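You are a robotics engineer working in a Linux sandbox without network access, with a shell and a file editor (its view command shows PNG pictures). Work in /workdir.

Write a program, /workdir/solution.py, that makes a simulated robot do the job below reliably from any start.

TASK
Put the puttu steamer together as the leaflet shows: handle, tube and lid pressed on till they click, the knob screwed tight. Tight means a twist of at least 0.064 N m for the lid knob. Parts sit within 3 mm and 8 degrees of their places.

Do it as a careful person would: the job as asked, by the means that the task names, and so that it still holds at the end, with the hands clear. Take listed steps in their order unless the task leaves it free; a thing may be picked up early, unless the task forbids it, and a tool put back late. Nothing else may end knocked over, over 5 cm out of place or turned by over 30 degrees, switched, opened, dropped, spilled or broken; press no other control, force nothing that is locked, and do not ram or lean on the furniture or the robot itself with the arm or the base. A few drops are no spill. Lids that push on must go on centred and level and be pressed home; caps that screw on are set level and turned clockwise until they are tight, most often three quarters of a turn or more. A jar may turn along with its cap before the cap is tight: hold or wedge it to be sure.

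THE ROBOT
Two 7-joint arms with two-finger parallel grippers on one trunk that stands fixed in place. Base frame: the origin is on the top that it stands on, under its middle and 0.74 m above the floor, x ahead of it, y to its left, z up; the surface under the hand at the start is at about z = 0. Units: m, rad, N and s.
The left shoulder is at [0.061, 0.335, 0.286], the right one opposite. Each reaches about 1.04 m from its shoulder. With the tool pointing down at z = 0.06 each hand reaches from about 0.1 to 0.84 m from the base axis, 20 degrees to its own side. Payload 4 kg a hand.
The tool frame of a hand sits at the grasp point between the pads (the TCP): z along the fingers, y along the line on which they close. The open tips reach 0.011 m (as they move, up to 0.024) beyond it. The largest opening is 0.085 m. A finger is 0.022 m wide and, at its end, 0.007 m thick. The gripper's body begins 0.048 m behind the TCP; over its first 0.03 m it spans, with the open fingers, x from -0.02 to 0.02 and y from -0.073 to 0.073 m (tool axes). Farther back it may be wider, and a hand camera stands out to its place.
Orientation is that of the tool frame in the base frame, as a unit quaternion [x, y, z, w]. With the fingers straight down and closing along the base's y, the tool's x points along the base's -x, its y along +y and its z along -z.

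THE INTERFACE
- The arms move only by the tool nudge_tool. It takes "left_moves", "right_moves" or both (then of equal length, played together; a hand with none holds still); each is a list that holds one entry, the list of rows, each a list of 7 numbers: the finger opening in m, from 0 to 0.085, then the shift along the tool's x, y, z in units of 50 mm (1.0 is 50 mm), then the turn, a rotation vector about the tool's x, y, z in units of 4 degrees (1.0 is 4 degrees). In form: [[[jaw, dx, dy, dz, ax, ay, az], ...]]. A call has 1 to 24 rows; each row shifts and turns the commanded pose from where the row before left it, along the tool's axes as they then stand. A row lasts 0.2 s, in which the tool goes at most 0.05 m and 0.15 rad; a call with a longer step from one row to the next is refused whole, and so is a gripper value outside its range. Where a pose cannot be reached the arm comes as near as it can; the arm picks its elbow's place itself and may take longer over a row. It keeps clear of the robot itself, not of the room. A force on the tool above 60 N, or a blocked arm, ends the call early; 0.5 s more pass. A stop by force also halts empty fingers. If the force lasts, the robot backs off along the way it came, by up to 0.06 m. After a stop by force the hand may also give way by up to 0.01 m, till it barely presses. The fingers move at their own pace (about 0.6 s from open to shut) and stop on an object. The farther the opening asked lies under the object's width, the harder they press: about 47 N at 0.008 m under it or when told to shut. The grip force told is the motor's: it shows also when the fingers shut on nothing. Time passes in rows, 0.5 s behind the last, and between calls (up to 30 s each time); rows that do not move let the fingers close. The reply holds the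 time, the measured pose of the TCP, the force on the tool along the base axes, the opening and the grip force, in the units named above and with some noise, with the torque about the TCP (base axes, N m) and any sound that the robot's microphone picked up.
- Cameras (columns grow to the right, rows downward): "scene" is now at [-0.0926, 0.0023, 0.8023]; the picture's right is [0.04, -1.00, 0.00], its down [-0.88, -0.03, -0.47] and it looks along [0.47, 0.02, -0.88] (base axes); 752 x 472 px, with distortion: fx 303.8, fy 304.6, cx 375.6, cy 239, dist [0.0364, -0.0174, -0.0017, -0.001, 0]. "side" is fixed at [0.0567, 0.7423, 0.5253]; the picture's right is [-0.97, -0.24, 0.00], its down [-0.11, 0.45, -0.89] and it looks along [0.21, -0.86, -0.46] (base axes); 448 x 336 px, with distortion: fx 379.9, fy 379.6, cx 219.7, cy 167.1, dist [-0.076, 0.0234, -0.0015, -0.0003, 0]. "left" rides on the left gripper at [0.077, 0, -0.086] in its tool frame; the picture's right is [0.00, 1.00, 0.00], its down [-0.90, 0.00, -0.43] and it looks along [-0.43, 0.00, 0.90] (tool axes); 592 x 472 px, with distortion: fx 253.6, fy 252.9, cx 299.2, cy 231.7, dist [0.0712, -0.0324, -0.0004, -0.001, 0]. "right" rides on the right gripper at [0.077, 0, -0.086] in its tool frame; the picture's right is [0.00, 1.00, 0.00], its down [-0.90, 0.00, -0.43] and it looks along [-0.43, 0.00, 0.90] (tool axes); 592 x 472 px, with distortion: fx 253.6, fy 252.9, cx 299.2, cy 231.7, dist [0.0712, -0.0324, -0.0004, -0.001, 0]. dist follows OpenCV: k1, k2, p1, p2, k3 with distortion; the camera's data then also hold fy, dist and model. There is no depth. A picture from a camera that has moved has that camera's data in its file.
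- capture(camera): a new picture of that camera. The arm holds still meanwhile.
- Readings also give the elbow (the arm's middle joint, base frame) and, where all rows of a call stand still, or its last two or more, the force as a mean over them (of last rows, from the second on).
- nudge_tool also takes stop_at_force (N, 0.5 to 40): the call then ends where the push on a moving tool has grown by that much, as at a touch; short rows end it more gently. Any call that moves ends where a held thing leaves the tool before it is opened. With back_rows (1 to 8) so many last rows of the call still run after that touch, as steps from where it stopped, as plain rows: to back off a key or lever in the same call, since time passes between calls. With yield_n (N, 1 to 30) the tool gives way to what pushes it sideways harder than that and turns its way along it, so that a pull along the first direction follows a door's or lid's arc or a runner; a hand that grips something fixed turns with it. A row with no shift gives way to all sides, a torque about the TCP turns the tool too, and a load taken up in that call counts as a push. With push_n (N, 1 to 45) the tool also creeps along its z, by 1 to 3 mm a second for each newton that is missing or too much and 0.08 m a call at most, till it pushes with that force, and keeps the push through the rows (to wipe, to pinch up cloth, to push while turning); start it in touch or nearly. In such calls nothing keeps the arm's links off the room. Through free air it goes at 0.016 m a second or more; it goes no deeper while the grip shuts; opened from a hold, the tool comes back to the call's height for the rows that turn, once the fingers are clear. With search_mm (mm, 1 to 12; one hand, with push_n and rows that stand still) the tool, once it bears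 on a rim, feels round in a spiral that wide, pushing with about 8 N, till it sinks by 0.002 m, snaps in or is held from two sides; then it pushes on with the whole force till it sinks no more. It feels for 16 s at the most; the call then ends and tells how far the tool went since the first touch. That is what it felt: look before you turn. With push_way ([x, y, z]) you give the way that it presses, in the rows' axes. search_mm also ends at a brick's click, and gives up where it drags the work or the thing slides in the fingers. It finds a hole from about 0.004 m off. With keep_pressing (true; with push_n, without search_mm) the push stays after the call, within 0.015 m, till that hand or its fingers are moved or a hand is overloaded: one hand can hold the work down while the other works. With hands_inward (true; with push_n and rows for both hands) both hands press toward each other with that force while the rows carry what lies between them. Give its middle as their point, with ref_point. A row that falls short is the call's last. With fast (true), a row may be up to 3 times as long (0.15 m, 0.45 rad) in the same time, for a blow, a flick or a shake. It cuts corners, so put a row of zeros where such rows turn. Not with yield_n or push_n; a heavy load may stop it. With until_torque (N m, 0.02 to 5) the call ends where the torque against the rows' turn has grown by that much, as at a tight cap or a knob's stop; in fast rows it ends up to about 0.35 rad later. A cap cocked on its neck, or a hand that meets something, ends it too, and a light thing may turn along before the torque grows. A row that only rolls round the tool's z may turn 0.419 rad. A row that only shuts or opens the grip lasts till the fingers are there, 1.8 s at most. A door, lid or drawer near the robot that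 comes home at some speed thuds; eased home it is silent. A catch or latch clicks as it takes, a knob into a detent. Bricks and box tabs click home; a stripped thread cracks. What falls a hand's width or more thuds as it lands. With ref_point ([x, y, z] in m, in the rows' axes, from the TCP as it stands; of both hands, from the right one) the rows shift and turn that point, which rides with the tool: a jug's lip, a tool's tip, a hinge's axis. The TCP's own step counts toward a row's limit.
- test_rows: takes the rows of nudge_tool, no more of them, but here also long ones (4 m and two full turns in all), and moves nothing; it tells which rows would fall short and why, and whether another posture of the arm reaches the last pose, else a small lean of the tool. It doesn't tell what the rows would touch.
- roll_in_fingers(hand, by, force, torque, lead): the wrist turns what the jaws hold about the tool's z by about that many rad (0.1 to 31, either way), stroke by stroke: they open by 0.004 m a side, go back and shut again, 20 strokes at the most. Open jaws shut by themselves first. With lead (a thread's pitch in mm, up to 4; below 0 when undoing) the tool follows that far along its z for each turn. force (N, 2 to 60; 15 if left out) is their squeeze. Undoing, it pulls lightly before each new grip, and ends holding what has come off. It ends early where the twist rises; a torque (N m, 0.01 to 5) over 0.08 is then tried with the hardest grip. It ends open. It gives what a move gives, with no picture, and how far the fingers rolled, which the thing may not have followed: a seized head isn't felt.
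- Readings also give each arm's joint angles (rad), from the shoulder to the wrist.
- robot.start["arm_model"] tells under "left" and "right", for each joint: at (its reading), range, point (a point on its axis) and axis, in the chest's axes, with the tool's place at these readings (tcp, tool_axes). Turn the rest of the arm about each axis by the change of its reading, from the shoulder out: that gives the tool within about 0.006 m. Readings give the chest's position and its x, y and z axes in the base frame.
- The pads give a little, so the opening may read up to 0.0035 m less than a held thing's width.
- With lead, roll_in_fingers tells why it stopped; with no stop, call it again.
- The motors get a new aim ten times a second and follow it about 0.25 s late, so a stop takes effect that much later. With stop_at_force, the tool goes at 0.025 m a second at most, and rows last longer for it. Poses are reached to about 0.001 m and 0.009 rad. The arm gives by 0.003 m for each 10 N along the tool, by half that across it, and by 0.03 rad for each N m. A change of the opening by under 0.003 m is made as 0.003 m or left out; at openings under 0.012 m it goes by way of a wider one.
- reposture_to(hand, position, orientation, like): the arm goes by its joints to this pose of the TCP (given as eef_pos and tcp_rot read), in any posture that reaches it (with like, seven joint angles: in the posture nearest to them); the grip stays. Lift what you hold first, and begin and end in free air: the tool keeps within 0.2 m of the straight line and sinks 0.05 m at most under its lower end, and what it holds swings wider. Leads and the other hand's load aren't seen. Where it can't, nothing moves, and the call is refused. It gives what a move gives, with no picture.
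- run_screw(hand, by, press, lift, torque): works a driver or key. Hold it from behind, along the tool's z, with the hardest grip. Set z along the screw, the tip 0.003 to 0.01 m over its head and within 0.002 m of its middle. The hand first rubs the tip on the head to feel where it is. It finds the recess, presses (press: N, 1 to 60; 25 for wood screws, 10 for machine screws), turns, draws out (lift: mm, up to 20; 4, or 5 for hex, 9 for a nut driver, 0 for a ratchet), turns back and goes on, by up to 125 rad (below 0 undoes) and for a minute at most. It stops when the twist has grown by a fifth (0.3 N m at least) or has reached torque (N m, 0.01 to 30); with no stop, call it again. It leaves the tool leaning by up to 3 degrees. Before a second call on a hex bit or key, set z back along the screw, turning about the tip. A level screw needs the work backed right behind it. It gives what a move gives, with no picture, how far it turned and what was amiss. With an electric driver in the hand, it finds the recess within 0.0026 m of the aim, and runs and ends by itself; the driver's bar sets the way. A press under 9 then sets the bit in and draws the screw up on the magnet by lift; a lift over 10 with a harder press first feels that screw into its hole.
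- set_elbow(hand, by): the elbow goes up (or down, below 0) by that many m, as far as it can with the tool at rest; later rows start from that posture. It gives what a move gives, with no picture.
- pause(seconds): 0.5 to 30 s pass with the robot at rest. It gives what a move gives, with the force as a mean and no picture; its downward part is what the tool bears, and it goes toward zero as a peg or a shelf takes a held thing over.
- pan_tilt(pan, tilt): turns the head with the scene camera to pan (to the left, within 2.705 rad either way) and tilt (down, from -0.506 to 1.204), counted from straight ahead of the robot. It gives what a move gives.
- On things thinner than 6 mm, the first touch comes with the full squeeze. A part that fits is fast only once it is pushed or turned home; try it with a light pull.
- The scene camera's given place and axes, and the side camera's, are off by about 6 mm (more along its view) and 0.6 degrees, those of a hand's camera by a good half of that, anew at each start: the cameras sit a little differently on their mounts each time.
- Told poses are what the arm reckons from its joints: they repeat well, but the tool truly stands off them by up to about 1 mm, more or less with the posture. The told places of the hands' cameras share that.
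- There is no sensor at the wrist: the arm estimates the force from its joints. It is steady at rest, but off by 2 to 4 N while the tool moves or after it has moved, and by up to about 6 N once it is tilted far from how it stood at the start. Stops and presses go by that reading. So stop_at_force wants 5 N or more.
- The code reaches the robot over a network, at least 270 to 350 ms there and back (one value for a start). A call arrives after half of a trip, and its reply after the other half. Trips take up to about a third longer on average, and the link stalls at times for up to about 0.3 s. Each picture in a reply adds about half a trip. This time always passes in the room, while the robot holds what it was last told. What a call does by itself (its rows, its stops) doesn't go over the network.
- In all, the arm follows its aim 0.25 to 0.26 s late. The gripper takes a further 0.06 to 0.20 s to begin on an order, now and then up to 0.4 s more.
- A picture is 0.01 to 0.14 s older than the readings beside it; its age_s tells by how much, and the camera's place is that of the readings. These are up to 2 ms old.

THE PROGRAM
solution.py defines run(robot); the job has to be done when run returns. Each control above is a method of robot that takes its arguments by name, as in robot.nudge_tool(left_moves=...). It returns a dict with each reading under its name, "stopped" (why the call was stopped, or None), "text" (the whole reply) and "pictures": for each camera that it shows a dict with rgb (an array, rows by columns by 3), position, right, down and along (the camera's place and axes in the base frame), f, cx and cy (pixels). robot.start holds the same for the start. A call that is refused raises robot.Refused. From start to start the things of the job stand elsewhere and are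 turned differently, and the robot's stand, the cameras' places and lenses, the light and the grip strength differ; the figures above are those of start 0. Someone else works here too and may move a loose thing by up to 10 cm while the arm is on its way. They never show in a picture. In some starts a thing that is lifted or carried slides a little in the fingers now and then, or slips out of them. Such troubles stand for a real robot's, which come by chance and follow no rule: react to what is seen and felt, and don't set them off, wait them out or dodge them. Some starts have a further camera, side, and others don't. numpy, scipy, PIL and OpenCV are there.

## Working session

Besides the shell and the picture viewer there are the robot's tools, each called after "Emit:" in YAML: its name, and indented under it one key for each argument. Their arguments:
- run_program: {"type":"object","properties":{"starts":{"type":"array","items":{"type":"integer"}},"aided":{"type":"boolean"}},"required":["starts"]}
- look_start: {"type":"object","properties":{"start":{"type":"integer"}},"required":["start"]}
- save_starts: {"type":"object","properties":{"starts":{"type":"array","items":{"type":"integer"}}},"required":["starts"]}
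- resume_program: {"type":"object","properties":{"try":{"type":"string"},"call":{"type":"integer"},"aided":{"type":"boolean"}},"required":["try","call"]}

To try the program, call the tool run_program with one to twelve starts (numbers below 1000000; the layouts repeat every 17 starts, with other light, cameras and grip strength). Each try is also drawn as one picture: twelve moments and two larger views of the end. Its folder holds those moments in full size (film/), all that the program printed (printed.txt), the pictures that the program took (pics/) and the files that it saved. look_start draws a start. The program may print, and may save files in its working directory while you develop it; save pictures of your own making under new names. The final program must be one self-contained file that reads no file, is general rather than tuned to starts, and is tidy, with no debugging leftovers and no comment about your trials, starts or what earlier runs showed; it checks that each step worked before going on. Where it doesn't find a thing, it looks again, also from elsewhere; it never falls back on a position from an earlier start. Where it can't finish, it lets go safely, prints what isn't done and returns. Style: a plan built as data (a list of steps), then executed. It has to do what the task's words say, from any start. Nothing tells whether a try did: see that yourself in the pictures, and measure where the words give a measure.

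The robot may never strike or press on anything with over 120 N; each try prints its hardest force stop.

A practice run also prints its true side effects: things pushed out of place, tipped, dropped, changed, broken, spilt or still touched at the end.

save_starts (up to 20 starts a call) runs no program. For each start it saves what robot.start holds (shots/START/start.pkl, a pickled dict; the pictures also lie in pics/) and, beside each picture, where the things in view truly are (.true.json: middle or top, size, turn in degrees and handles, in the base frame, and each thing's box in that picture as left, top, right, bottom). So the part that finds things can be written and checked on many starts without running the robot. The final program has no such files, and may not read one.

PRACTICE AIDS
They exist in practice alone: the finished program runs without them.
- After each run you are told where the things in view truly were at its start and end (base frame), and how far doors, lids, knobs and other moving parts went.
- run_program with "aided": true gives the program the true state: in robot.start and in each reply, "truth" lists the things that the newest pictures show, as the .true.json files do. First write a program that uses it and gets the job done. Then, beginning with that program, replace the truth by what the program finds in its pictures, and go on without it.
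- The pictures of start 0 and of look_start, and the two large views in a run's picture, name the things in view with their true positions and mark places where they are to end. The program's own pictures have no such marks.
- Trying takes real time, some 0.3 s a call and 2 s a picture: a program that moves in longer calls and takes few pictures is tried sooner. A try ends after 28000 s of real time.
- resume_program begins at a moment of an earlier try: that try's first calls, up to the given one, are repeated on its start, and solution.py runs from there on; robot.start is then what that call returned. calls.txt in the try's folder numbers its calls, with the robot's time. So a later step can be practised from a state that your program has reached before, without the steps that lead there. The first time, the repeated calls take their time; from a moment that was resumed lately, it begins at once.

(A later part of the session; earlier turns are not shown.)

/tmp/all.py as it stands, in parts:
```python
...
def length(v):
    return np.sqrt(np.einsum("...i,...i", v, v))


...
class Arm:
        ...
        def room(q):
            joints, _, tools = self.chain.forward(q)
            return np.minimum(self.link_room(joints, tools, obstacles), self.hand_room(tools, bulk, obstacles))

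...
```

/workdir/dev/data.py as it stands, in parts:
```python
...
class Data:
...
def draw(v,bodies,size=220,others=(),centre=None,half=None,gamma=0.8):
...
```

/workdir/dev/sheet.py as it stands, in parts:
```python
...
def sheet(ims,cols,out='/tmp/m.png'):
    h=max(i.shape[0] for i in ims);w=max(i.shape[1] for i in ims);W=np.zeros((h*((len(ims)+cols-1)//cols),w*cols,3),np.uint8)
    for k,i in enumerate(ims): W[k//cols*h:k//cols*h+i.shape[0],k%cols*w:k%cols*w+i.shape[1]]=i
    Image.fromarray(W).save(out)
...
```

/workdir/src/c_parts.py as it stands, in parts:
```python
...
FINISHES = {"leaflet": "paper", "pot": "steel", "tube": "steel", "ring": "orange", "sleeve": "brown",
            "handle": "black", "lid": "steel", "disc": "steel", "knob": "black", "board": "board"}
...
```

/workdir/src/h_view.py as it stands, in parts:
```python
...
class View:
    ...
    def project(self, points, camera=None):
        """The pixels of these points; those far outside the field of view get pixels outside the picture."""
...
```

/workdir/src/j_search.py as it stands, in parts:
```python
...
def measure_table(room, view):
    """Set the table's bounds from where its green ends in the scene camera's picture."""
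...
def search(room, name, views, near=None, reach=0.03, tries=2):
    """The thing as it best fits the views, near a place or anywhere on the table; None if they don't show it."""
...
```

```bash
cd /workdir; cat src/h_view.py src/i_fit.py src/j_search.py src/k_look.py
```

```text
# ---------------------------------------------------------------- pictures

class View:
    """A picture with its camera's data and the robot's balls as they then stood."""

    def __init__(self, picture, camera, told, mounts, balls):
        self.camera, self.told, self.mounts = camera, told, mounts
        self.image = cv2.GaussianBlur(picture["rgb"].astype(np.float32), (0, 0), 0.6)
        self.size = np.array(self.image.shape[1::-1])
        self.focal = np.array([picture["f"], picture.get("fy", picture["f"])])
        self.centre = np.array([picture["cx"], picture["cy"]])
        self.lens = np.array(picture.get("dist", np.zeros(5)), float)
        self.balls = balls[length(balls[:, :3] - apply(told, -5 * MM * Z)) > balls[:, 3] + 16 * MM]

    pose = property(lambda self: self.told @ self.mounts[self.camera])
    eye = property(lambda self: self.pose[:3, 3])

    def project(self, points, camera=None):
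        """The pixels of these points; those far outside the field of view get pixels outside the picture."""
        p = apply(inverse(self.pose if camera is None else camera), points)
        x, y = np.moveaxis(p[..., :2] / np.maximum(p[..., 2:], 1e-4), -1, 0)
        r = np.minimum(x * x + y * y, 2.5)
        k1, k2, p1, p2, k3 = self.lens
        gain = 1 + r * (k1 + r * (k2 + r * k3))
        x, y = np.clip(x, -2, 2), np.clip(y, -2, 2)
        bent = (x * gain + 2 * p1 * x * y + p2 * (r + 2 * x * x), y * gain + p1 * (r + 2 * y * y) + 2 * p2 * x * y)
        return np.stack(bent, -1) * self.focal + self.centre

    def rays(self, pixels):
        K = np.array([[self.focal[0], 0, self.centre[0]], [0, self.focal[1], self.centre[1]], [0, 0, 1]])
        flat = cv2.undistortPoints(np.array(pixels, float).reshape(-1, 1, 2), K, self.lens).reshape(-1, 2)
        return unit(np.c_[flat, np.ones(len(flat))] @ self.pose[:3, :3].T)

    def onto(self, pixels, height):
        """Where the rays through these pixels meet a level plane."""
        rays = self.rays(pixels)
        return self.eye + rays * (height - self.eye[2]) / np.minimum(rays[:, 2:], -0.02)

    def shows(self, points, border=4):
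        """Which points are in the picture and not behind the robot."""
        pixels = self.project(points)
        inside = ((pixels > border) & (pixels < self.size - 1 - border)).all(-1)
        return inside & ~screened(points, self.eye, self.balls)

    @staticmethod
    def sample(layer, pixels, way=cv2.INTER_LINEAR, border=cv2.BORDER_CONSTANT):
        return cv2.remap(layer, np.ascontiguousarray(pixels, np.float32), None, way, borderMode=border)

    def contrast(self):
        """The change of colour from pixel to pixel that makes a clear edge."""
        grain = np.median(length(np.diff(self.image[::4], axis=1)))
        return max(0.1 * np.percentile(self.image[::4, ::4], 70), 5 * grain)

    def spread_out(self, measure):
        """A layer over the whole picture, from a measure taken at every third pixel."""
        pixels = np.stack(np.meshgrid(*(np.arange(1, side + 1, 3) for side in self.size)), -1)
        coarse = np.float32(measure(pixels.reshape(-1, 2))).reshape(pixels.shape[:2])
        return cv2.resize(coarse, None, fx=3, fy=3)[:self.size[1], :self.size[0]]

    def unmasked(self):
        """One where the picture shows something other than the robot."""
        offsets = self.balls[:, :3] - self.eye
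        cones = np.cos(np.arcsin(np.minimum((self.balls[:, 3] + 3 * MM) / length(offsets), 0.9)) + 0.015)
        axes = np.float32(unit(offsets) / cones[:, None]).T
        return self.spread_out(lambda pixels: (np.float32(self.rays(pixels)) @ axes).max(1) < 1)

    def within(self, low, high):
        """One where the picture looks onto the table's plane between two corners."""
        def inside(pixels):
            places = self.onto(pixels, 0)[:, :2]
            return ((places > low) & (places < high)).all(1)
        return self.spread_out(inside)

    def cover(self, shape, T):
        """One inside the rough outline of a shape."""
        layer = np.zeros(self.size[::-1], np.float32)
        for corners in shape.corners:
            hull = cv2.convexHull(np.int32(np.round(self.project(apply(T, corners)))))
            cv2.fillConvexPoly(layer, hull, 1)
            cv2.polylines(layer, [hull], True, 1, 4)
        return layer

    def finishes(self):
        """For each finish, how much each pixel looks like it; the table's green sets the white balance."""
        red, green, blue = np.moveaxis(np.log(cv2.GaussianBlur(self.image, (0, 0), 0.6) + 4), -1, 0)
        pink, warm, light = (red + blue) / 2 - green, (red - blue) / 2, (red + green + blue) / 3
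        table = (self.unmasked * self.within((0, -0.55), (0.65, 0.6)) > 0.9) & (warm < 0.15)
        table = table & (pink < np.percentile(pink[table], 10) + 0.04) if table.sum() > 500 else pink < -0.08
        pink, warm = (layer - np.median(layer[table]) if table.any() else layer for layer in (pink, warm))
        cool, grey, red = 1 - ramp(warm, 0.13, 0.2), ramp(pink, 0.04, 0.09), pink + warm
        ground = (1 - cool * grey) * (1 - ramp(red, 0.43, 0.5)) * self.unmasked
        shade = blurred(ground * light, 24) + 0.02 * np.average(light, weights=ground + 1e-6)
        light = light - shade / (blurred(ground, 24) + 0.02)
        orange = ramp(red + 0.25 * np.minimum(light, 0), 0.46, 0.58)
        brown = ramp(red - 0.1 * light, 0.46, 0.54) * np.maximum(ramp(-light, 0.05, 0.35), orange)
        found = {"table": cool * (1 - grey), "orange": orange, "brown": brown * (1 - 0.4 * orange),
                 "board": (1 - cool) * (1 - brown) * ramp(light, -1.0, -0.6), "paper": cool * grey,
                 "steel": cool * grey * (0.5 + 0.5 * ramp(light, -0.7, -0.3)),
                 "black": np.maximum(cool * grey * ramp(-light, 0.0, 0.35),
                                     ramp(-light, 0.8, 1.2) * (1 - ramp(red, 0.38, 0.48)))}
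        return {name: np.float32(layer) for name, layer in found.items()}


def ramp(x, low, high):
    return np.clip((x - low) / (high - low), 0, 1)


def blurred(layer, width):
    small = cv2.resize(np.float32(layer), None, fx=0.25, fy=0.25, interpolation=cv2.INTER_AREA)
    return cv2.resize(cv2.GaussianBlur(small, (0, 0), width / 4), layer.shape[::-1])


def screened(points, eye, balls, margin=1.5 * MM):
    """Which points have one of the balls between them and the eye."""
    centres, way = balls[:, :3] - eye, points - eye
    along = np.clip(unit(way) @ centres.T, 0, length(way)[:, None])
    off = np.sum(centres ** 2, 1) - 2 * along * (unit(way) @ centres.T) + along ** 2
    return (off < (balls[:, 3] + margin) ** 2).any(1)


# ---------------------------------------------------------------- fitting shapes to the edges in pictures

LOOSE = np.array([0.02] * 3 + [0.4] * 3)
UPRIGHT = np.array([0.02, 0.02, 0.2 * MM, 0.1 * DEG, 0.1 * DEG, 0.4])
SHAKE = np.array([0.4 * MM] * 3 + [0.1 * DEG] * 3)
MOUNTING = np.array([4 * MM] * 3 + [0.6 * DEG] * 3)

Edges = namedtuple("Edges", "points ways spacing")
Trace = namedtuple("Trace", "points slopes misses clarity")


class Body:
    """A shape at a supposed pose, with how far it may be off (shifts, then turns, in the base's axes)."""

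    def __init__(self, shape, T, spread=LOOSE):
        self.shape, self.T, self.spread = shape, T, spread
        self.moved = np.zeros(6)
        self.evidence, self.support, self.doubt = 0.0, 0.0, spread

    centre = property(lambda self: apply(self.T, self.shape.centre))

    def shift(self, step):
        self.T = pose(self.centre) @ twist(step) @ pose(-self.centre) @ self.T
        self.moved += step

    def edges(self, view, others):
        """The edges that this view should show, in the shape's own axes."""
        eye = apply(inverse(self.T), view.eye)
        pixel = length(eye - self.shape.centre) / view.focal[0]
        pitch = MM * 1.5 ** np.ceil(np.log(max(2.5 * pixel, self.shape.radius / 40) / MM) / np.log(1.5))
        points, ways, normals = self.shape.edges(eye, pitch)
        keep = np.flatnonzero(~self.shape.hides(points + 0.5 * MM * normals, eye))
        keep = keep[view.shows(apply(self.T, points[keep]))]
        for shape, T in others:
            back = inverse(T)
            keep = keep[~shape.hides(apply(back @ self.T, points[keep] + 0.7 * MM * normals[keep]), apply(back, view.eye))]
        return Edges(points[keep], ways[keep], pitch / pixel)


def trace(view, camera, T, edges, reach):
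    """Pair each edge point with an edge of the picture within reach (pixels), measured across it."""
    points, ways = apply(T, edges.points), edges.ways @ T[:3, :3].T
    pixels = view.project(points, camera)
    along = view.project(points + 0.1 * MM * ways, camera) - pixels
    across = unit(along[:, ::-1] * (-1, 1))
    slopes = np.column_stack([np.sum((view.project(points + 0.1 * MM * axis, camera) - pixels) * across, 1)
                              for axis in np.eye(3)]) / (0.1 * MM)
    steps = np.arange(-reach - 1, reach + 1.1, 0.5)
    line = pixels[:, None] + across[:, None] * steps[:, None]
    colours = sum(view.sample(view.image, line + k * unit(along)[:, None], cv2.INTER_CUBIC, cv2.BORDER_REPLICATE)
                  for k in (-1, 0, 1)) / 3
    change = length(colours[:, 2:] - colours[:, :-2]) / view.contrast
    before, here, after = change[:, :-2], change[:, 1:-1], change[:, 2:]
    peaks = (here >= before) & (here > after) & (here > 0.25)
    merit = peaks * np.sqrt(np.minimum(here, 3)) * np.exp(-2 * (steps[2:-2] / reach) ** 2)
    best = np.arange(len(points)), merit.argmax(1)
    a, b, c = before[best], here[best], after[best]
    misses = steps[2:-2][best[1]] + 0.25 * (a - c) / np.minimum(a - 2 * b + c, -1e-6)
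    seen_side_on = np.minimum(length(along) / (0.1 * MM) / np.maximum(length(slopes), 1e-6), 1)
    return Trace(points, slopes, misses * peaks[best], np.minimum(b, 1) * peaks[best] * seen_side_on)


def fit(bodies, views, others=(), reaches=(6, 5, 4, 3, 2, 2), calibrate=False):
    """Move the bodies (and, to calibrate, the cameras' mounts) till their edges lie on the pictures' edges."""
    cameras = sorted({view.camera for view in views}) if calibrate else []
    first_shake, first_mount = len(bodies), len(bodies) + len(views)
    spread = np.array([body.spread for body in bodies] + [SHAKE] * len(views) + [MOUNTING] * len(cameras))
    shakes, pairs = np.zeros((len(views), 6)), list(itertools.product(range(len(bodies)), range(len(views))))
    for turn_number, reach in enumerate(reaches):
        if turn_number % 3 == 0:
            edges = {(i, j): bodies[i].edges(views[j], [*others, *((b.shape, b.T) for b in bodies if b is not bodies[i])])
                     for i, j in pairs}
            edges = {pair: found for pair, found in edges.items() if len(found.points)}
        if not edges:
            return
        traces, rows = [], []
        for (i, j), found in edges.items():
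            camera = views[j].pose @ twist(shakes[j])
            traces.append(t := trace(views[j], camera, bodies[i].T, found, reach))
            rows.append(J := np.zeros((len(t.points), len(spread), 6)))
            J[:, i] = np.c_[t.slopes, np.cross(t.points - bodies[i].centre, t.slopes)]
            J[:, first_shake + j] = -np.c_[t.slopes @ camera[:3, :3],
                                           np.cross(t.points - camera[:3, 3], t.slopes) @ camera[:3, :3]]
            if calibrate:
                J[:, first_mount + cameras.index(views[j].camera)] = J[:, first_shake + j]
        J = np.vstack(rows).reshape(-1, spread.size) * spread.ravel()
        misses, clarity = (np.concatenate([getattr(t, name) for t in traces]) for name in ("misses", "clarity"))
        mounts = [untwist(views[0].mounts[camera]) for camera in cameras]
        so_far = (np.vstack([*(body.moved for body in bodies), *shakes, *mounts]) / spread).ravel()
        step = np.zeros(spread.size)
        for width in np.geomspace(reach, max(reach / 4, 0.5), 5):
            weights = clarity / (1 + ((misses - J @ step) / width) ** 2) ** 2
            stiffness = (J.T * weights) @ J + np.eye(spread.size)
            step = np.linalg.solve(stiffness, J.T @ (weights * misses) - so_far)
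        hits = clarity * np.exp(-((misses - J @ step) / 0.7) ** 2)
        step = step.reshape(-1, 6) * spread
        for body, d in zip(bodies, step):
            body.shift(d)
        shakes += step[first_shake:first_mount]
        for camera, d in zip(cameras, step[first_mount:]):
            views[0].mounts[camera] = views[0].mounts[camera] @ twist(d)
    owners = np.concatenate([np.full(len(found.points), i) for (i, _), found in edges.items()])
    spacing = np.concatenate([np.full(len(found.points), found.spacing) for found in edges.values()])
    doubt = np.sqrt(np.diag(np.linalg.inv(stiffness))).reshape(-1, 6) * spread
    for i, body in enumerate(bodies):
        mine = owners == i
        body.support = hits[mine].sum() / max(mine.sum(), 1)
        body.evidence, body.doubt = np.sum((hits - 0.35)[mine] * spacing[mine]), doubt[i]


# ---------------------------------------------------------------- finding things in pictures

def measure_table(room, view):
    """Set the table's bounds from where its green ends in the scene camera's picture."""
    xs, ys = np.arange(0, 1.0, 5 * MM), np.arange(-1.1, 1.1, 5 * MM)
    grid = np.stack([*np.meshgrid(xs, ys, indexing="ij"), np.zeros((len(xs), len(ys)))], -1)
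    green = view.sample(view.finishes["table"] * view.unmasked, view.project(grid)) > 0.5
    _, labels, sizes, _ = cv2.connectedComponentsWithStats(cv2.morphologyEx(np.uint8(green), cv2.MORPH_OPEN, np.ones((5, 5))))
    green = labels == 1 + np.argmax(sizes[1:, cv2.CC_STAT_AREA])
    room.back = xs[green.sum(1) > 25].max() - 0.01
    room.right, room.left = ys[green.sum(0) > 12][[0, -1]] + (0.01, -0.01)


def clues(room, name, views):
    """For each view two layers: where it speaks for (above zero) or against the thing, and where it can tell."""
    others = [(shape, T) for other, shape, T in room.things(but=(name, "board") if name != "board" else ())
              if other in ("leaflet", "pot", name) or name == "board" or rivals(name, other)]
    layers = []
    for view in views:
        usable = view.unmasked * view.within(*(room.bounds + [[0.02], [-0.02]]))
        for shape, T in others:
            usable = usable * (1 - view.cover(shape, T))
        layers.append(np.dstack([usable * (2 * view.finishes[FINISHES[name]] - 1), usable]))
    return layers


def rivals(name, other):
    """Whether two things can look alike in colour."""
    return any({FINISHES[name], FINISHES[other]} <= alike for alike in ({"steel", "black"}, {"orange", "brown"}))


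def spots(room, name, views, layers, count=4):
    """The places on the table where most of the thing's colour shows."""
    shape, cell = SHAPES[name], 4 * MM
    axes = [np.arange(low, high, cell) for low, high in room.bounds.T]
    grid = np.stack(np.meshgrid(*axes, [min(shape.centre[2], 0.05) + 8 * MM], indexing="ij"), -1)[:, :, 0]
    vote, say = np.moveaxis(sum(view.sample(layer, view.project(grid))
                                for view, layer in zip(views, layers)), -1, 0)
    share = cv2.GaussianBlur((vote + say) / (say + 0.5), (0, 0), 0.5 * shape.radius / cell)
    found = []
    while len(found) < count and share.max() > 0.06:
        found.append(grid[np.unravel_index(share.argmax(), share.shape)])
        share[length(grid - found[-1]) < max(1.5 * shape.radius, 0.04)] = 0
    return found


class Window:
    """A square of one view around a place, facing the camera, to be compared with a shape's silhouettes."""

    CELLS = 15

    def __init__(self, view, layer, centre, radius, reach):
        self.eye, self.cell = view.eye, radius / self.CELLS
        self.axes, self.depth = frame(centre - self.eye, view.pose[:3, 0]), length(centre - self.eye)
        self.inner = int(self.CELLS * self.depth / np.sqrt(max(self.depth ** 2 - radius ** 2, 0.3 * self.depth ** 2))) + 4
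        self.slide = int(1.2 * reach / self.cell) + 3
        steps = (np.arange(4 * (self.inner + self.slide) + 2) / 2 - 0.25 - self.inner - self.slide) * self.cell
        plane = centre + np.stack(np.meshgrid(steps, steps), -1) @ self.axes[:, :2].T
        fine = view.sample(layer, view.project(plane))
        self.vote, self.say = cv2.split(cv2.resize(fine, None, fx=0.5, fy=0.5, interpolation=cv2.INTER_AREA))
        self.weight = min(1, radius * view.focal[0] / self.depth / 20)

    def cells(self, points):
        p = (points - self.eye) @ self.axes
        return p[..., :2] * (self.depth / self.cell) / np.maximum(p[..., 2:], 0.01)

    def compare(self, skin, centre, places):
        """The vote for the shape with this skin if moved from the centre to each place, and how much can be told."""
        side = 2 * self.inner + 1
        dots = np.clip(np.round(self.cells(skin + centre) - self.cells(centre) + self.inner), 0, side - 1).astype(int)
        inside = np.zeros((side, side), np.float32)
        inside[dots[:, 1], dots[:, 0]] = 1
        inside = cv2.morphologyEx(inside, cv2.MORPH_CLOSE, np.ones((3, 3)))
        halo = cv2.dilate(inside, cv2.getStructuringElement(cv2.MORPH_ELLIPSE, (7, 7))) - inside
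        inside, halo = 0.6 * inside / inside.sum(), 0.4 * halo / max(halo.sum(), 1)
        maps = np.dstack([cv2.matchTemplate(self.vote, inside - halo, cv2.TM_CCORR),
                          cv2.matchTemplate(self.say, inside + halo, cv2.TM_CCORR)])
        return self.weight * View.sample(maps, self.cells(places) + self.slide)


def likely_poses(name, shape, views, layers, centre, reach, ways=None):
    """(Score, pose) for each way of lying at its best place near the centre, the best first."""
    windows = [Window(view, layer, centre, shape.radius, reach) for view, layer in zip(views, layers)]
    windows = [window for window in windows if window.say.mean() > 0.05]
    if not windows:
        return []
    steps = np.arange(-reach, reach + 1e-6, max(shape.radius / Window.CELLS / 1.5, reach / 20))
    lifts = (0,) if name in STANDING else (0, 5 * MM, 10 * MM)
    offsets = np.stack(np.meshgrid(steps, steps, lifts, indexing="ij"), -1).reshape(len(steps), -1, 3)
    points, found = shape.skin(round(shape.radius / 11, 4)) - shape.centre, []
    for R in WAYS_TO_LIE[name] if ways is None else ways:
        skin = points @ R.T
        rest = np.r_[centre[:2], -skin[:, 2].min()]
        vote, say = np.moveaxis(sum(window.compare(skin, rest, rest + offsets) for window in windows), -1, 0)
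        score = vote / (say + 0.2 * max(window.weight for window in windows))
        best = np.unravel_index(score.argmax(), score.shape)
        found.append((score[best], pose(rest + offsets[best] - R @ shape.centre, R)))
    return sorted(found, key=lambda pair: -pair[0])


def search(room, name, views, near=None, reach=0.03, tries=2):
    """The thing as it best fits the views, near a place or anywhere on the table; None if they don't show it."""
    shape, layers = room.shape(name), clues(room, name, views)
    places = spots(room, name, views, layers) if near is None else [near]
    reach = max(reach, 0.6 * shape.radius)
    options = [found for place in places if (found := likely_poses(name, shape, views, layers, place, reach))]
    if not options:
        return None
    place = apply(max(options, key=lambda found: found[0][0])[0][1], shape.centre)
    options = likely_poses(name, shape, views, layers, place, 0.25 * shape.radius)
    if not options or options[0][0] < 0.3:
        return None
    others = [(solid, T) for _, solid, T in room.things(but=(name, "board", "leaflet"))]
    bodies = []
    for score, T in options:
        if len(bodies) < tries and score > options[0][0] - 0.25:
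            bodies.append(Body(shape, T, UPRIGHT if name in STANDING else LOOSE))
            bodies[-1].score = score
            fit(bodies[-1:], views, others)
    return max(bodies, key=lambda body: body.evidence)


# ---------------------------------------------------------------- going to look

def directions(tilts, count):
    """Unit vectors at these angles from the vertical (in degrees), all round."""
    return np.array([np.cos(tilt * DEG) * Z + np.sin(tilt * DEG) * heading(2 * np.pi * k / count)
                     for tilt in tilts for k in range(count if tilt else 1)])


class Eyes:
    """Takes pictures, and brings a hand's camera to where it sees a thing well."""

    def __init__(self, rig):
        self.rig, self.room = rig, rig.room
        self.mounts = {camera: np.eye(4) for camera in ("scene", *HANDS)}

    def snap(self, camera):
        if camera in HANDS:
            self.rig.call("pause", seconds=0.5)
        return self.view(self.rig.robot.capture(camera=camera)["pictures"][camera], camera)

    def view(self, picture, camera):
        told = (self.rig.arms[HANDS.index(camera)].tool @ LENS if camera in HANDS
                else pose(picture["position"], frame(picture["along"], picture["right"])))
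        fixed = self.rig.fixed
        balls = np.vstack([fixed[fixed[:, 2] < 0.4], *(arm.balls(loaded=False) for arm in self.rig.arms)])
        return View(picture, camera, told, self.mounts, balls)

    def look(self, arm, target, distance, tilts, wish=None, name=None):
        """A picture of the target from about this distance; wish gives a cost for each camera pose."""
        obstacles, rolls = arm.obstacles(), heading(np.arange(12) * 30 * DEG + 0.1)
        eyes = target + np.vstack([directions(tilts, 12) * d for d in (distance, 1.25 * distance)])
        cameras = pose(eyes[:, None], frame(target - eyes[:, None], rolls)).reshape(-1, 4, 4)
        cost = [3 * length(eye - target) / distance + 6 * self.hidden(target, eye, obstacles, name) for eye in eyes]
        cost = np.repeat(cost, len(rolls)) + (wish(cameras) if wish else 0)
        tools = cameras @ inverse(LENS)
        for group in np.array_split(np.argsort(cost, kind="stable"), 1 + len(cost) // 300):
            group = group[arm.hand_room(tools[group], arm.bulk(), obstacles) > arm.ROOMY + 2 * MM]
            reach = arm.reach(tools[group], obstacles=obstacles)
            for k in np.argsort(reach.cost + cost[group])[:min(3, np.isfinite(reach.cost).sum())]:
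                if arm.travel(reach.q[k]):
                    if not arm.other.busy and self.hidden(target, cameras[group[k], :3, 3], arm.other.balls(), name):
                        arm.other.park()
                    return self.snap(arm.hand)
        raise Trouble(f"the {arm.hand} camera cannot get a view")

    def hidden(self, target, eye, balls, name):
        """The share of the target's surroundings that the robot or other things hide from the eye."""
        points = target + 15 * MM * np.array([0 * X, X, -X, Y, -Y])
        covered = screened(points, eye, balls)
        for _, shape, T in self.room.things(but=(name, "board")):
            covered |= shape.hides(apply(inverse(T), points), apply(inverse(T), eye))
        return covered.mean()


def unlike(views, target, angle=45 * DEG):
    """A wish for a camera that sees the target from another side than these views do."""
    def wish(cameras):
        apart_by = [angle_between(cameras[:, :3, 3] - target, view.eye - target) for view in views]
        return 8 * np.clip(angle - np.min(apart_by, 0), 0, None) if views else 0
    return wish
```

```bash
cd /workdir; cat dev/data.py dev/label.py dev/mock.py dev/gather.py; cat /tmp/t.py
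```

```text
import sys,glob,pickle,json,time,types
src=''.join(open(f).read() for f in sorted(glob.glob('/workdir/src/*.py')))
open('/tmp/all.py','w').write(src);exec(compile(src,'/tmp/all.py','exec'))
sys.path.insert(0,'/workdir/dev');from sheet import sheet,label
np.set_printoptions(precision=2,suppress=True,linewidth=200)
KEY={'pot':'puttu pot','handle':'pot handle','ring':'gasket ring','disc':'steam disc','tube':'puttu tube','sleeve':'wooden grip sleeve','lid':'tube lid','knob':'lid knob','leaflet':'puttu steamer leaflet'}
class Data:
    def __init__(d,folder,pat='[0-9]*.pkl'):
        d.n=int(folder.split('start')[-1]);d.start=pickle.load(open(f'/workdir/shots/{d.n%17}/start.pkl','rb'))
        d.room=Room();d.rig=Rig(types.SimpleNamespace(start=d.start),d.room);d.eyes=Eyes(d.rig);d.views=[]
        for f in sorted(glob.glob(f'{folder}/{pat}')):
            r=pickle.load(open(f,'rb'));d.rig.readings.update(r['state']);
            (c,p),=r['pictures'].items();v=d.eyes.view(p,c);v.rgb=p['rgb'];v.tag=r.get('tag');v.name=f"{d.n}/{f.split('/')[-1][:-4]}";v.state=r['state']
            v.truth={k:t for t in r.get('truth',[]) for k,n in KEY.items() if n==t['name']};v.boards=[t for t in r.get('truth',[]) if 'board' in t['name']]
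            v.tool=None if c=='scene' else d.rig.arms[HANDS.index(c)].tool
            d.views.append(v)
    def tagged(d,*tags): return [v for v in d.views if v.tag in tags]
def draw(v,bodies,size=220,others=(),centre=None,half=None,gamma=0.8):
    pts=[]
    for b in bodies:
        e=b.edges(v,others)
        if len(e.points): pts.append(v.project(apply(b.T,e.points)))
    uv=np.vstack(pts) if pts else np.array([[299.,232]])
    c=(uv.min(0)+uv.max(0))/2 if centre is None else centre;h=max(np.ptp(uv,axis=0))/2+10 if half is None else half;k=size/2/h
    im=cv2.warpAffine(v.rgb,np.array([[k,0,size/2-k*c[0]],[0,k,size/2-k*c[1]]]),(size,size),flags=cv2.INTER_CUBIC);im=(255*(im/255)**gamma).astype(np.uint8)
    for p,col in zip(pts,[(0,255,0),(255,0,255),(0,255,255)]*5):
        for u in p: cv2.circle(im,tuple(np.round(((u-c)*k+size/2)*16).astype(int)),10,col,-1,cv2.LINE_AA,4)
    return label(im,v.name)
def pot_truth(t):
    yaw=t['yaw']*DEG;return pose(np.array(t['centre'])*(1,1,0)-0.0115*heading(yaw))@turn(Z,yaw)
def calibrated(folder):
    d=Data(folder)
    for v in d.views:
        if v.tool is not None: v.told=v.tool@LENS
    b=Body(SHAPES['pot'],pot_truth(d.views[0].truth['pot']),UPRIGHT);fit([b],d.tagged('pot','survey','scene'),reaches=(12,10,8,6,5,4,3,2,2),calibrate=True);d.pot=b.T
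    return d
def truth_guesses(name,t):
    c=np.array(t['centre']);tilt=t['tilt']*DEG;yaw=t['yaw']*DEG
    if name=='handle': Rs=[rotation(heading(a)*tilt)@rotation(Z*yaw) for a in (np.arange(8)*45*DEG if tilt>2*DEG else [0])]
    else: Rs=[rotation(heading(a)*tilt) for a in (np.arange(18)*20*DEG if 2*DEG<tilt<178*DEG else [0])]
    return [pose(c-R@SHAPES[name].centre,R) for R in Rs]
exec(open('/workdir/dev/data.py').read())
import os
L=pickle.load(open('/workdir/dev/labels.pkl','rb')) if os.path.exists('/workdir/dev/labels.pkl') else {}
ims={}
for folder in sys.argv[1:]:
    d=calibrated(folder);lab={'pot':d.pot,'mounts':d.eyes.mounts}
    for name in list(KEY)[1:-1]:
        vs=[v for v in d.tagged(name) if name in v.truth]
        if not vs: continue
        t=vs[0].truth[name];vs=[v for v in vs if np.allclose(v.truth[name]['centre'],t['centre'],atol=0.0015)]
        best=None
        for T in truth_guesses(name,t):
            b=Body(SHAPES[name],T,np.array([1.5*MM]*3+[0.2]*3));fit([b],vs,reaches=(5,4,3,2,2,2))
            if best is None or b.evidence>best.evidence: best=b
        lab[name]=best.T;print(d.n,name,len(vs),(best.centre-t['centre'])*1e3,f"tilt {angle_between(best.T[:3,2],Z)/DEG:.1f} vs {t['tilt']} sup {best.support:.2f} ev {best.evidence:.0f}",best.doubt*1e3)
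        ims.setdefault(name,[]).extend(draw(v,[best]) for v in vs)
    L[d.n]=lab
pickle.dump(L,open('/workdir/dev/labels.pkl','wb'))
for k,v in ims.items(): sheet(v,6,f'/tmp/{k}.png')
sheet(ims['knob']+ims['disc'],9,'/tmp/m.png');sheet(ims['lid'][:9]+ims['ring'][:9]+ims['tube'][:9]+ims['handle'][:9]+ims['sleeve'][:9],9,'/tmp/m2.png')
import pickle,json,glob,copy,sys
import numpy as np
class Refused(Exception): pass
class Mock:
    Refused=Refused
    def __init__(m,s,n):
        m.s=s;m.start=pickle.load(open(f'/workdir/shots/{n}/start.pkl','rb'));m.r=dict(m.start);del m.r['pictures']
        m.start['truth']=truth(n);m.calls=0
        m.C={h:s.Chain(m.start['arm_model'][h],s.pose(m.start['chest position'],np.array(m.start['chest axes']).T)) for h in s.HANDS}
    def setq(m,h,q):
        T=m.C[h].forward(q[None])[2][0];m.r[h+'_joint angles']=list(q);m.r[h+'_eef_pos']=list(T[:3,3]);m.r[h+'_tcp_rot']=list(m.s.Rotation.from_matrix(T[:3,:3]).as_quat())
    def T(m,h): return m.s.pose(m.r[h+'_eef_pos'],m.s.Rotation.from_quat(m.r[h+'_tcp_rot']).as_matrix())
    def reposture_to(m,hand,position,orientation,like):
        m.calls+=1;m.r['time_s']+=1+abs(np.array(like)-m.r[hand+'_joint angles']).max()/0.35;m.setq(hand,np.array(like));return dict(m.r)
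    def nudge_tool(m,**k):
        m.calls+=1
        for h in m.s.HANDS:
            for row in k.get(h+'_moves',[[]])[0]:
                T=m.T(h)@m.s.twist(np.r_[np.array(row[1:4])*0.05,np.array(row[4:])*4*np.pi/180])
                q,ok=m.C[h].settle(np.array([m.r[h+'_joint angles']]),T[None],8);assert ok[0];m.setq(h,q[0]);m.r[h+'_gripper_width']=row[0];m.r['time_s']+=0.2
        return dict(m.r)
    def pan_tilt(m,pan,tilt): return dict(m.r)
    def capture(m,camera):
        p=dict(m.start['pictures'][camera])
        if camera!='scene':
            C=m.T(camera)@m.s.LENS;p.update(position=C[:3,3],right=C[:3,0],down=C[:3,1],along=C[:3,2])
        return {'pictures':{camera:p},'truth':m.start['truth']}
def truth(n):
    out=[]
    for f in sorted(glob.glob(f'/workdir/shots/{n}/pics/*.true.json')):
        for t in json.load(open(f))['things']:
            if not any(t['name']==o['name'] and np.allclose(t['centre'],o['centre']) for o in out): out.append(t)
    return out
if __name__=='__main__':
    import os;sys.path.insert(0,'/workdir');import solution as s
    os.makedirs('/tmp/mock',exist_ok=True);os.chdir('/tmp/mock')
    for n in sys.argv[1:]:
        m=Mock(s,int(n));s.run(m);print('calls',m.calls)

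import pickle, time
from PIL import Image
KEY={'pot':'puttu pot','handle':'pot handle','ring':'gasket ring','disc':'steam disc','tube':'puttu tube','sleeve':'wooden grip sleeve','lid':'tube lid','knob':'lid knob'}
def rough(room,truth):
    for t in truth:
        c=np.array(t['centre']);yaw=t['yaw']*DEG
        if 'leaflet' in t['name']:
            yaw+=90*DEG;room.poses['leaflet']=pose(c*(1,1,0)-heading(yaw)*0.0965)@turn(Z,yaw)
        elif 'board' in t['name']:
            T=pose(c*(1,1,0))@turn(Z,yaw+90*DEG)
            if not any(gap(T,B)[0]<0.02 for B in room.boards): room.boards.append(T)
        else:
            n=[k for k,v in KEY.items() if v==t['name']][0]
            R=turn(Z,yaw)@turn(X,t['tilt']*DEG);room.poses[n]=pose(c-R[:3,:3]@SHAPES[n].centre,R[:3,:3])
def run(robot):
    np.set_printoptions(precision=2,suppress=True,linewidth=200)
    room=Room();rig=Rig(robot,room);eyes=Eyes(rig);rough(room,robot.start['truth']);count=[0];tag=['']
    class Spy:
        Refused=robot.Refused;start=robot.start
        def __getattr__(s,n): return getattr(robot,n)
        def capture(s,camera):
            r=robot.capture(camera=camera);r['state']={k:v for k,v in rig.readings.items() if k not in('pictures','truth')};r['tag']=tag[0]
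            pickle.dump(r,open(f'{count[0]:02d}_{tag[0]}_{camera}.pkl','wb'));count[0]+=1
            print(count[0],tag[0],camera,rig.readings['time_s'],f'cpu {time.process_time():.1f}');return r
    rig.robot=Spy()
    rig.call('pan_tilt',pan=0.0,tilt=1.1);tag[0]='scene';eyes.snap('scene')
    def tryit(f):
        try: return f()
        except Trouble as e: print('TROUBLE',tag[0],e)
    for arm in rig.arms:
        tag[0]='survey'
        for target,tilts in (((0.33,0.2*arm.side,0),(0,15)),((0.24,0.33*arm.side,0),(15,30))):
            tryit(lambda:eyes.look(arm,np.array(target),0.38,tilts,lambda c:4*np.abs(c[:,1,3]-0.2*arm.side),'pot'))
    for arm in rig.arms: arm.park()
    tag[0]='scene';eyes.snap('scene')
    for arm in rig.arms:
        tag[0]='pot';views=[];target=room.poses['pot'][:3,3]+0.08*Z
        for k in range(4):
            def wish(c):
                return unlike(views,target)(c)+(3*np.clip(1.2-np.min([angle_between(c[:,2,:3],v.pose[2,:3]) for v in views],0),0,None) if views else 0)
            v=tryit(lambda:eyes.look(arm,target,0.2,(15,35,50),wish,'pot'))
            if v: views.append(v)
        for n in KEY:
            target=apply(room.poses[n],SHAPES[n].centre)
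            if n=='pot' or target[1]*arm.side<0: continue
            tag[0]=n;views=[]
            for k in range(2):
                v=tryit(lambda:eyes.look(arm,target,0.18,(10,25,40),unlike(views,target),n))
                if v: views.append(v)
        arm.park()
exec(open('/workdir/dev/data.py').read())
import types
def truec(n,t):
    c=np.array(t['centre'])
    return c
ims=[]
for n in range(17):
    st=pickle.load(open(f'/workdir/shots/{n}/start.pkl','rb'));room=Room();rig=Rig(types.SimpleNamespace(start=st),room);eyes=Eyes(rig)
    import mock;tr=mock.truth(n);T={k:t for t in tr for k,nm in KEY.items() if nm==t['name']}
    views=[eyes.view(st['pictures'][c],c) for c in ('scene','left','right')]
    t0=time.time();measure_table(room,views[0]);out=f'{n} table {room.back:.2f} {room.right:.2f} {room.left:.2f} '
    for name in [*FINISHES,'board']:
        b=search(room,name,views)
        if b is None: out+=f'| {name} NONE ';continue
        if name=='board': room.boards.append(b.T);e=min(length(b.centre-t['centre']) for t in tr if 'board' in t['name'])
        else: room.poses[name]=b.T;e=length(b.centre-T[name]['centre'])
        out+=f'| {name[:3]} {e*1e3:.0f}{"!!!" if e>0.02 else ""} {b.score:.2f} '
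    print(out,f'{time.time()-t0:.1f}s')
```

View /workdir/start0/pics/000_scene.png

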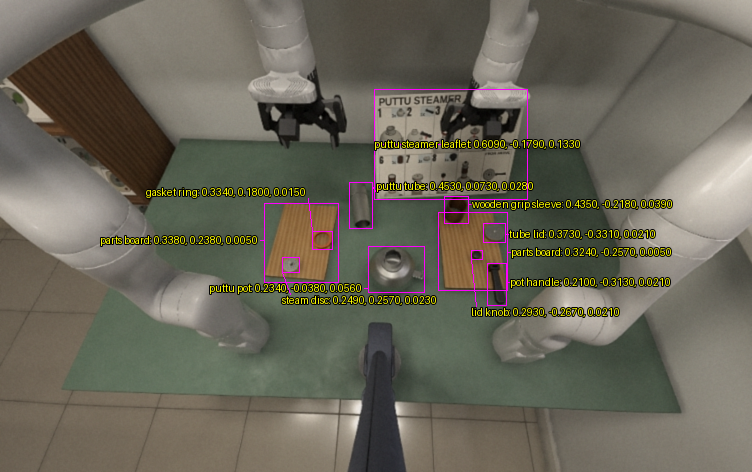

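```bash
cd /workdir; ls runs/024_start0 | head -60; cat dev/sheet.py; cat runs/024_start0/printed.txt | head -40
```

```text
00_scene_scene.pkl
01_survey_left.pkl
02_survey_left.pkl
03_survey_right.pkl
04_survey_right.pkl
05_scene_scene.pkl
06_pot_left.pkl
07_pot_left.pkl
08_pot_left.pkl
09_pot_left.pkl
10_ring_left.pkl
11_ring_left.pkl
12_disc_left.pkl
13_disc_left.pkl
14_tube_left.pkl
15_tube_left.pkl
16_pot_right.pkl
17_pot_right.pkl
18_pot_right.pkl
19_pot_right.pkl
20_handle_right.pkl
21_handle_right.pkl
22_sleeve_right.pkl
23_sleeve_right.pkl
24_lid_right.pkl
25_lid_right.pkl
26_knob_right.pkl
27_knob_right.pkl
calls.txt
film
film.png
pics
printed.txt
solution.py
import sys,pickle,glob,numpy as np,cv2
from PIL import Image
def sheet(ims,cols,out='/tmp/m.png'):
    h=max(i.shape[0] for i in ims);w=max(i.shape[1] for i in ims);W=np.zeros((h*((len(ims)+cols-1)//cols),w*cols,3),np.uint8)
    for k,i in enumerate(ims): W[k//cols*h:k//cols*h+i.shape[0],k%cols*w:k%cols*w+i.shape[1]]=i
    Image.fromarray(W).save(out)
def label(im,s):
    im=np.ascontiguousarray(im);cv2.putText(im,s,(2,11),0,0.38,(255,255,0),1,cv2.LINE_AA);return im
if __name__=='__main__':
    cols,scale=int(sys.argv[1]),float(sys.argv[2]);ims=[]
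    for f in sys.argv[3:]:
        r=pickle.load(open(f,'rb'));(c,p),=r['pictures'].items();im=p['rgb']
        if scale<0: h=int(-scale);im=im[232-h:232+h,299-h:299+h]
        else: im=cv2.resize(im,None,fx=scale,fy=scale,interpolation=cv2.INTER_AREA)
        ims.append(label(im,f.split('start')[-1][:-4]))
    sheet(ims,cols)
1 scene scene 1.2 cpu 0.5
2 survey left 4.3 cpu 0.7
3 survey left 6.6 cpu 0.9
4 survey right 11.7 cpu 1.2
5 survey right 17.1 cpu 1.4
6 scene scene 38.0 cpu 1.4
7 pot left 49.3 cpu 2.6
8 pot left 60.3 cpu 2.9
9 pot left 64.2 cpu 3.1
10 pot left 69.5 cpu 3.4
11 ring left 72.8 cpu 3.6
12 ring left 79.1 cpu 3.9
13 disc left 82.0 cpu 4.1
14 disc left 85.7 cpu 4.3
15 tube left 90.9 cpu 4.6
16 tube left 96.4 cpu 4.8
17 pot right 126.8 cpu 10.2
18 pot right 135.5 cpu 10.5
19 pot right 150.0 cpu 11.5
20 pot right 156.6 cpu 11.8
21 handle right 162.2 cpu 12.0
22 handle right 176.5 cpu 13.2
23 sleeve right 181.4 cpu 13.6
24 sleeve right 192.8 cpu 14.0
25 lid right 195.8 cpu 14.2
26 lid right 201.6 cpu 14.4
27 knob right 204.7 cpu 14.6
28 knob right 212.1 cpu 15.0
```

```bash
cd /workdir; python - <<'EOF'
import re
s=open('src/j_search.py').read()
s=s.replace('''    green = labels == 1 + np.argmax(sizes[1:, cv2.CC_STAT_AREA])
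''','''    green = (labels > 0) & (sizes[labels, cv2.CC_STAT_AREA] > 400)
''')
open('src/j_search.py','w').write(s)
EOF
cat > /tmp/t.py <<'EOF'
exec(open('/workdir/dev/data.py').read())
import mock
ims=[]
for n in range(9):
    d=Data(f'/workdir/runs/024_start{n}','0[0-5]*.pkl');room=d.room
    T={}
    for v in d.views[::-1]: T.update(v.truth)
    views=d.views[:5]
    t0=time.time();measure_table(room,views[0]);out=f'{n} table {room.back:.2f} {room.right:.2f} {room.left:.2f} '
    for name in [*FINISHES,'board']:
        b=search(room,name,views)
        if b is None: out+=f'| {name} NONE ';continue
        if name=='board': room.boards.append(b.T);e=min(length(b.centre-t['centre']) for t in views[0].boards)
        else: room.poses[name]=b.T;e=length(b.centre-T[name]['centre'])
        out+=f'| {name[:3]} {e*1e3:.0f}{"!!!" if e>0.025 else ""} {b.score:.2f} {b.support:.2f} '
        if e>0.025 and name!='board':
            ims+=[draw(v,[b],size=160,centre=v.project(b.centre),half=50) for v in views]
    print(out,f'{time.time()-t0:.1f}s')
sheet(ims,10)
EOF
python /tmp/t.py
```

```text
0 table 0.72 -0.68 0.72 | lea 3 0.67 0.55 | pot 2 0.56 0.47 | tub 6 0.58 0.35 | rin 6 0.63 0.66 | sle 3 0.59 0.61 | han 9 0.49 0.41 | lid 4 0.75 0.52 | dis 10 0.68 0.67 | kno 5 0.46 0.40 | boa 4 0.82 0.52 | boa 4 0.76 0.47  10.0s
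1 table 0.73 -0.79 0.62 | lea 10 0.66 0.59 | pot 5 0.54 0.24 | tub 8 0.58 0.19 | ring NONE | sle 5 0.61 0.41 | han 23 0.54 0.43 | lid 6 0.70 0.34 | dis 9 0.58 0.41 | kno 261!!! 0.53 0.42 | boa 5 0.80 0.64 | boa 2 0.72 0.47  10.2s
2 table 0.73 -0.77 0.63 | lea 6 0.70 0.52 | pot 1 0.49 0.49 | tub 4 0.47 0.26 | rin 7 0.38 0.61 | sleeve NONE | han 7 0.63 0.41 | lid 2 0.76 0.51 | dis 7 0.72 0.40 | kno 4 0.46 0.33 | boa 2 0.77 0.66 | boa 1 0.75 0.67  8.6s
3 table 0.74 -0.70 0.71 | lea 23 0.67 0.44 | pot 5 0.52 0.44 | tub 2 0.60 0.45 | rin 3 0.51 0.56 | sle 6 0.55 0.54 | han 4 0.46 0.46 | lid 7 0.66 0.28 | dis 373!!! 0.56 0.26 | kno 90!!! 0.46 0.48 | boa 5 0.73 0.55 | boa 2 0.68 0.45  9.6s
4 table 0.76 -0.75 0.69 | lea 14 0.65 0.69 | pot 1 0.53 0.36 | tub 3 0.55 0.42 | ring NONE | sle 2 0.45 0.53 | han 8 0.53 0.36 | lid 5 0.56 0.32 | dis 15 0.47 0.34 | kno 4 0.43 0.25 | boa 2 0.79 0.68 | boa 5 0.74 0.50  9.7s
5 table 0.69 -0.58 0.82 | lea 9 0.73 0.50 | pot 1 0.50 0.43 | tub 3 0.53 0.48 | rin 4 0.49 0.65 | sle 3 0.46 0.59 | han 2 0.53 0.48 | lid 9 0.73 0.39 | dis 3 0.75 0.57 | kno 453!!! 0.51 0.25 | boa 2 0.79 0.58 | boa 3 0.77 0.65  8.7s
6 table 0.76 -0.79 0.65 | lea 3 0.69 0.44 | pot 1 0.48 0.41 | tub 7 0.47 0.35 | rin 2 0.45 0.64 | sle 7 0.62 0.57 | han 15 0.56 0.42 | lid 4 0.73 0.28 | dis 2 0.65 0.41 | kno 85!!! 0.56 0.43 | boa 1 0.79 0.51 | boa 3 0.76 0.54  10.4s
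7 table 0.72 -0.60 0.80 | lea 19 0.66 0.50 | pot 5 0.51 0.27 | tub 10 0.56 0.35 | rin 12 0.44 0.50 | sle 3 0.57 0.50 | han 7 0.45 0.38 | lid 10 0.59 0.25 | dis 7 0.59 0.33 | kno 122!!! 0.58 0.21 | boa 6 0.79 0.60 | boa 1 0.74 0.64  9.3s
8 table 0.73 -0.70 0.68 | lea 2 0.69 0.57 | pot 1 0.56 0.45 | tub 3 0.57 0.39 | rin 5 0.55 0.73 | sle 2 0.50 0.45 | han 7 0.53 0.38 | lid 33!!! 0.55 0.21 | dis 4 0.75 0.54 | kno 6 0.57 0.33 | boa 1 0.76 0.58 | boa 2 0.78 0.62  9.0s
```

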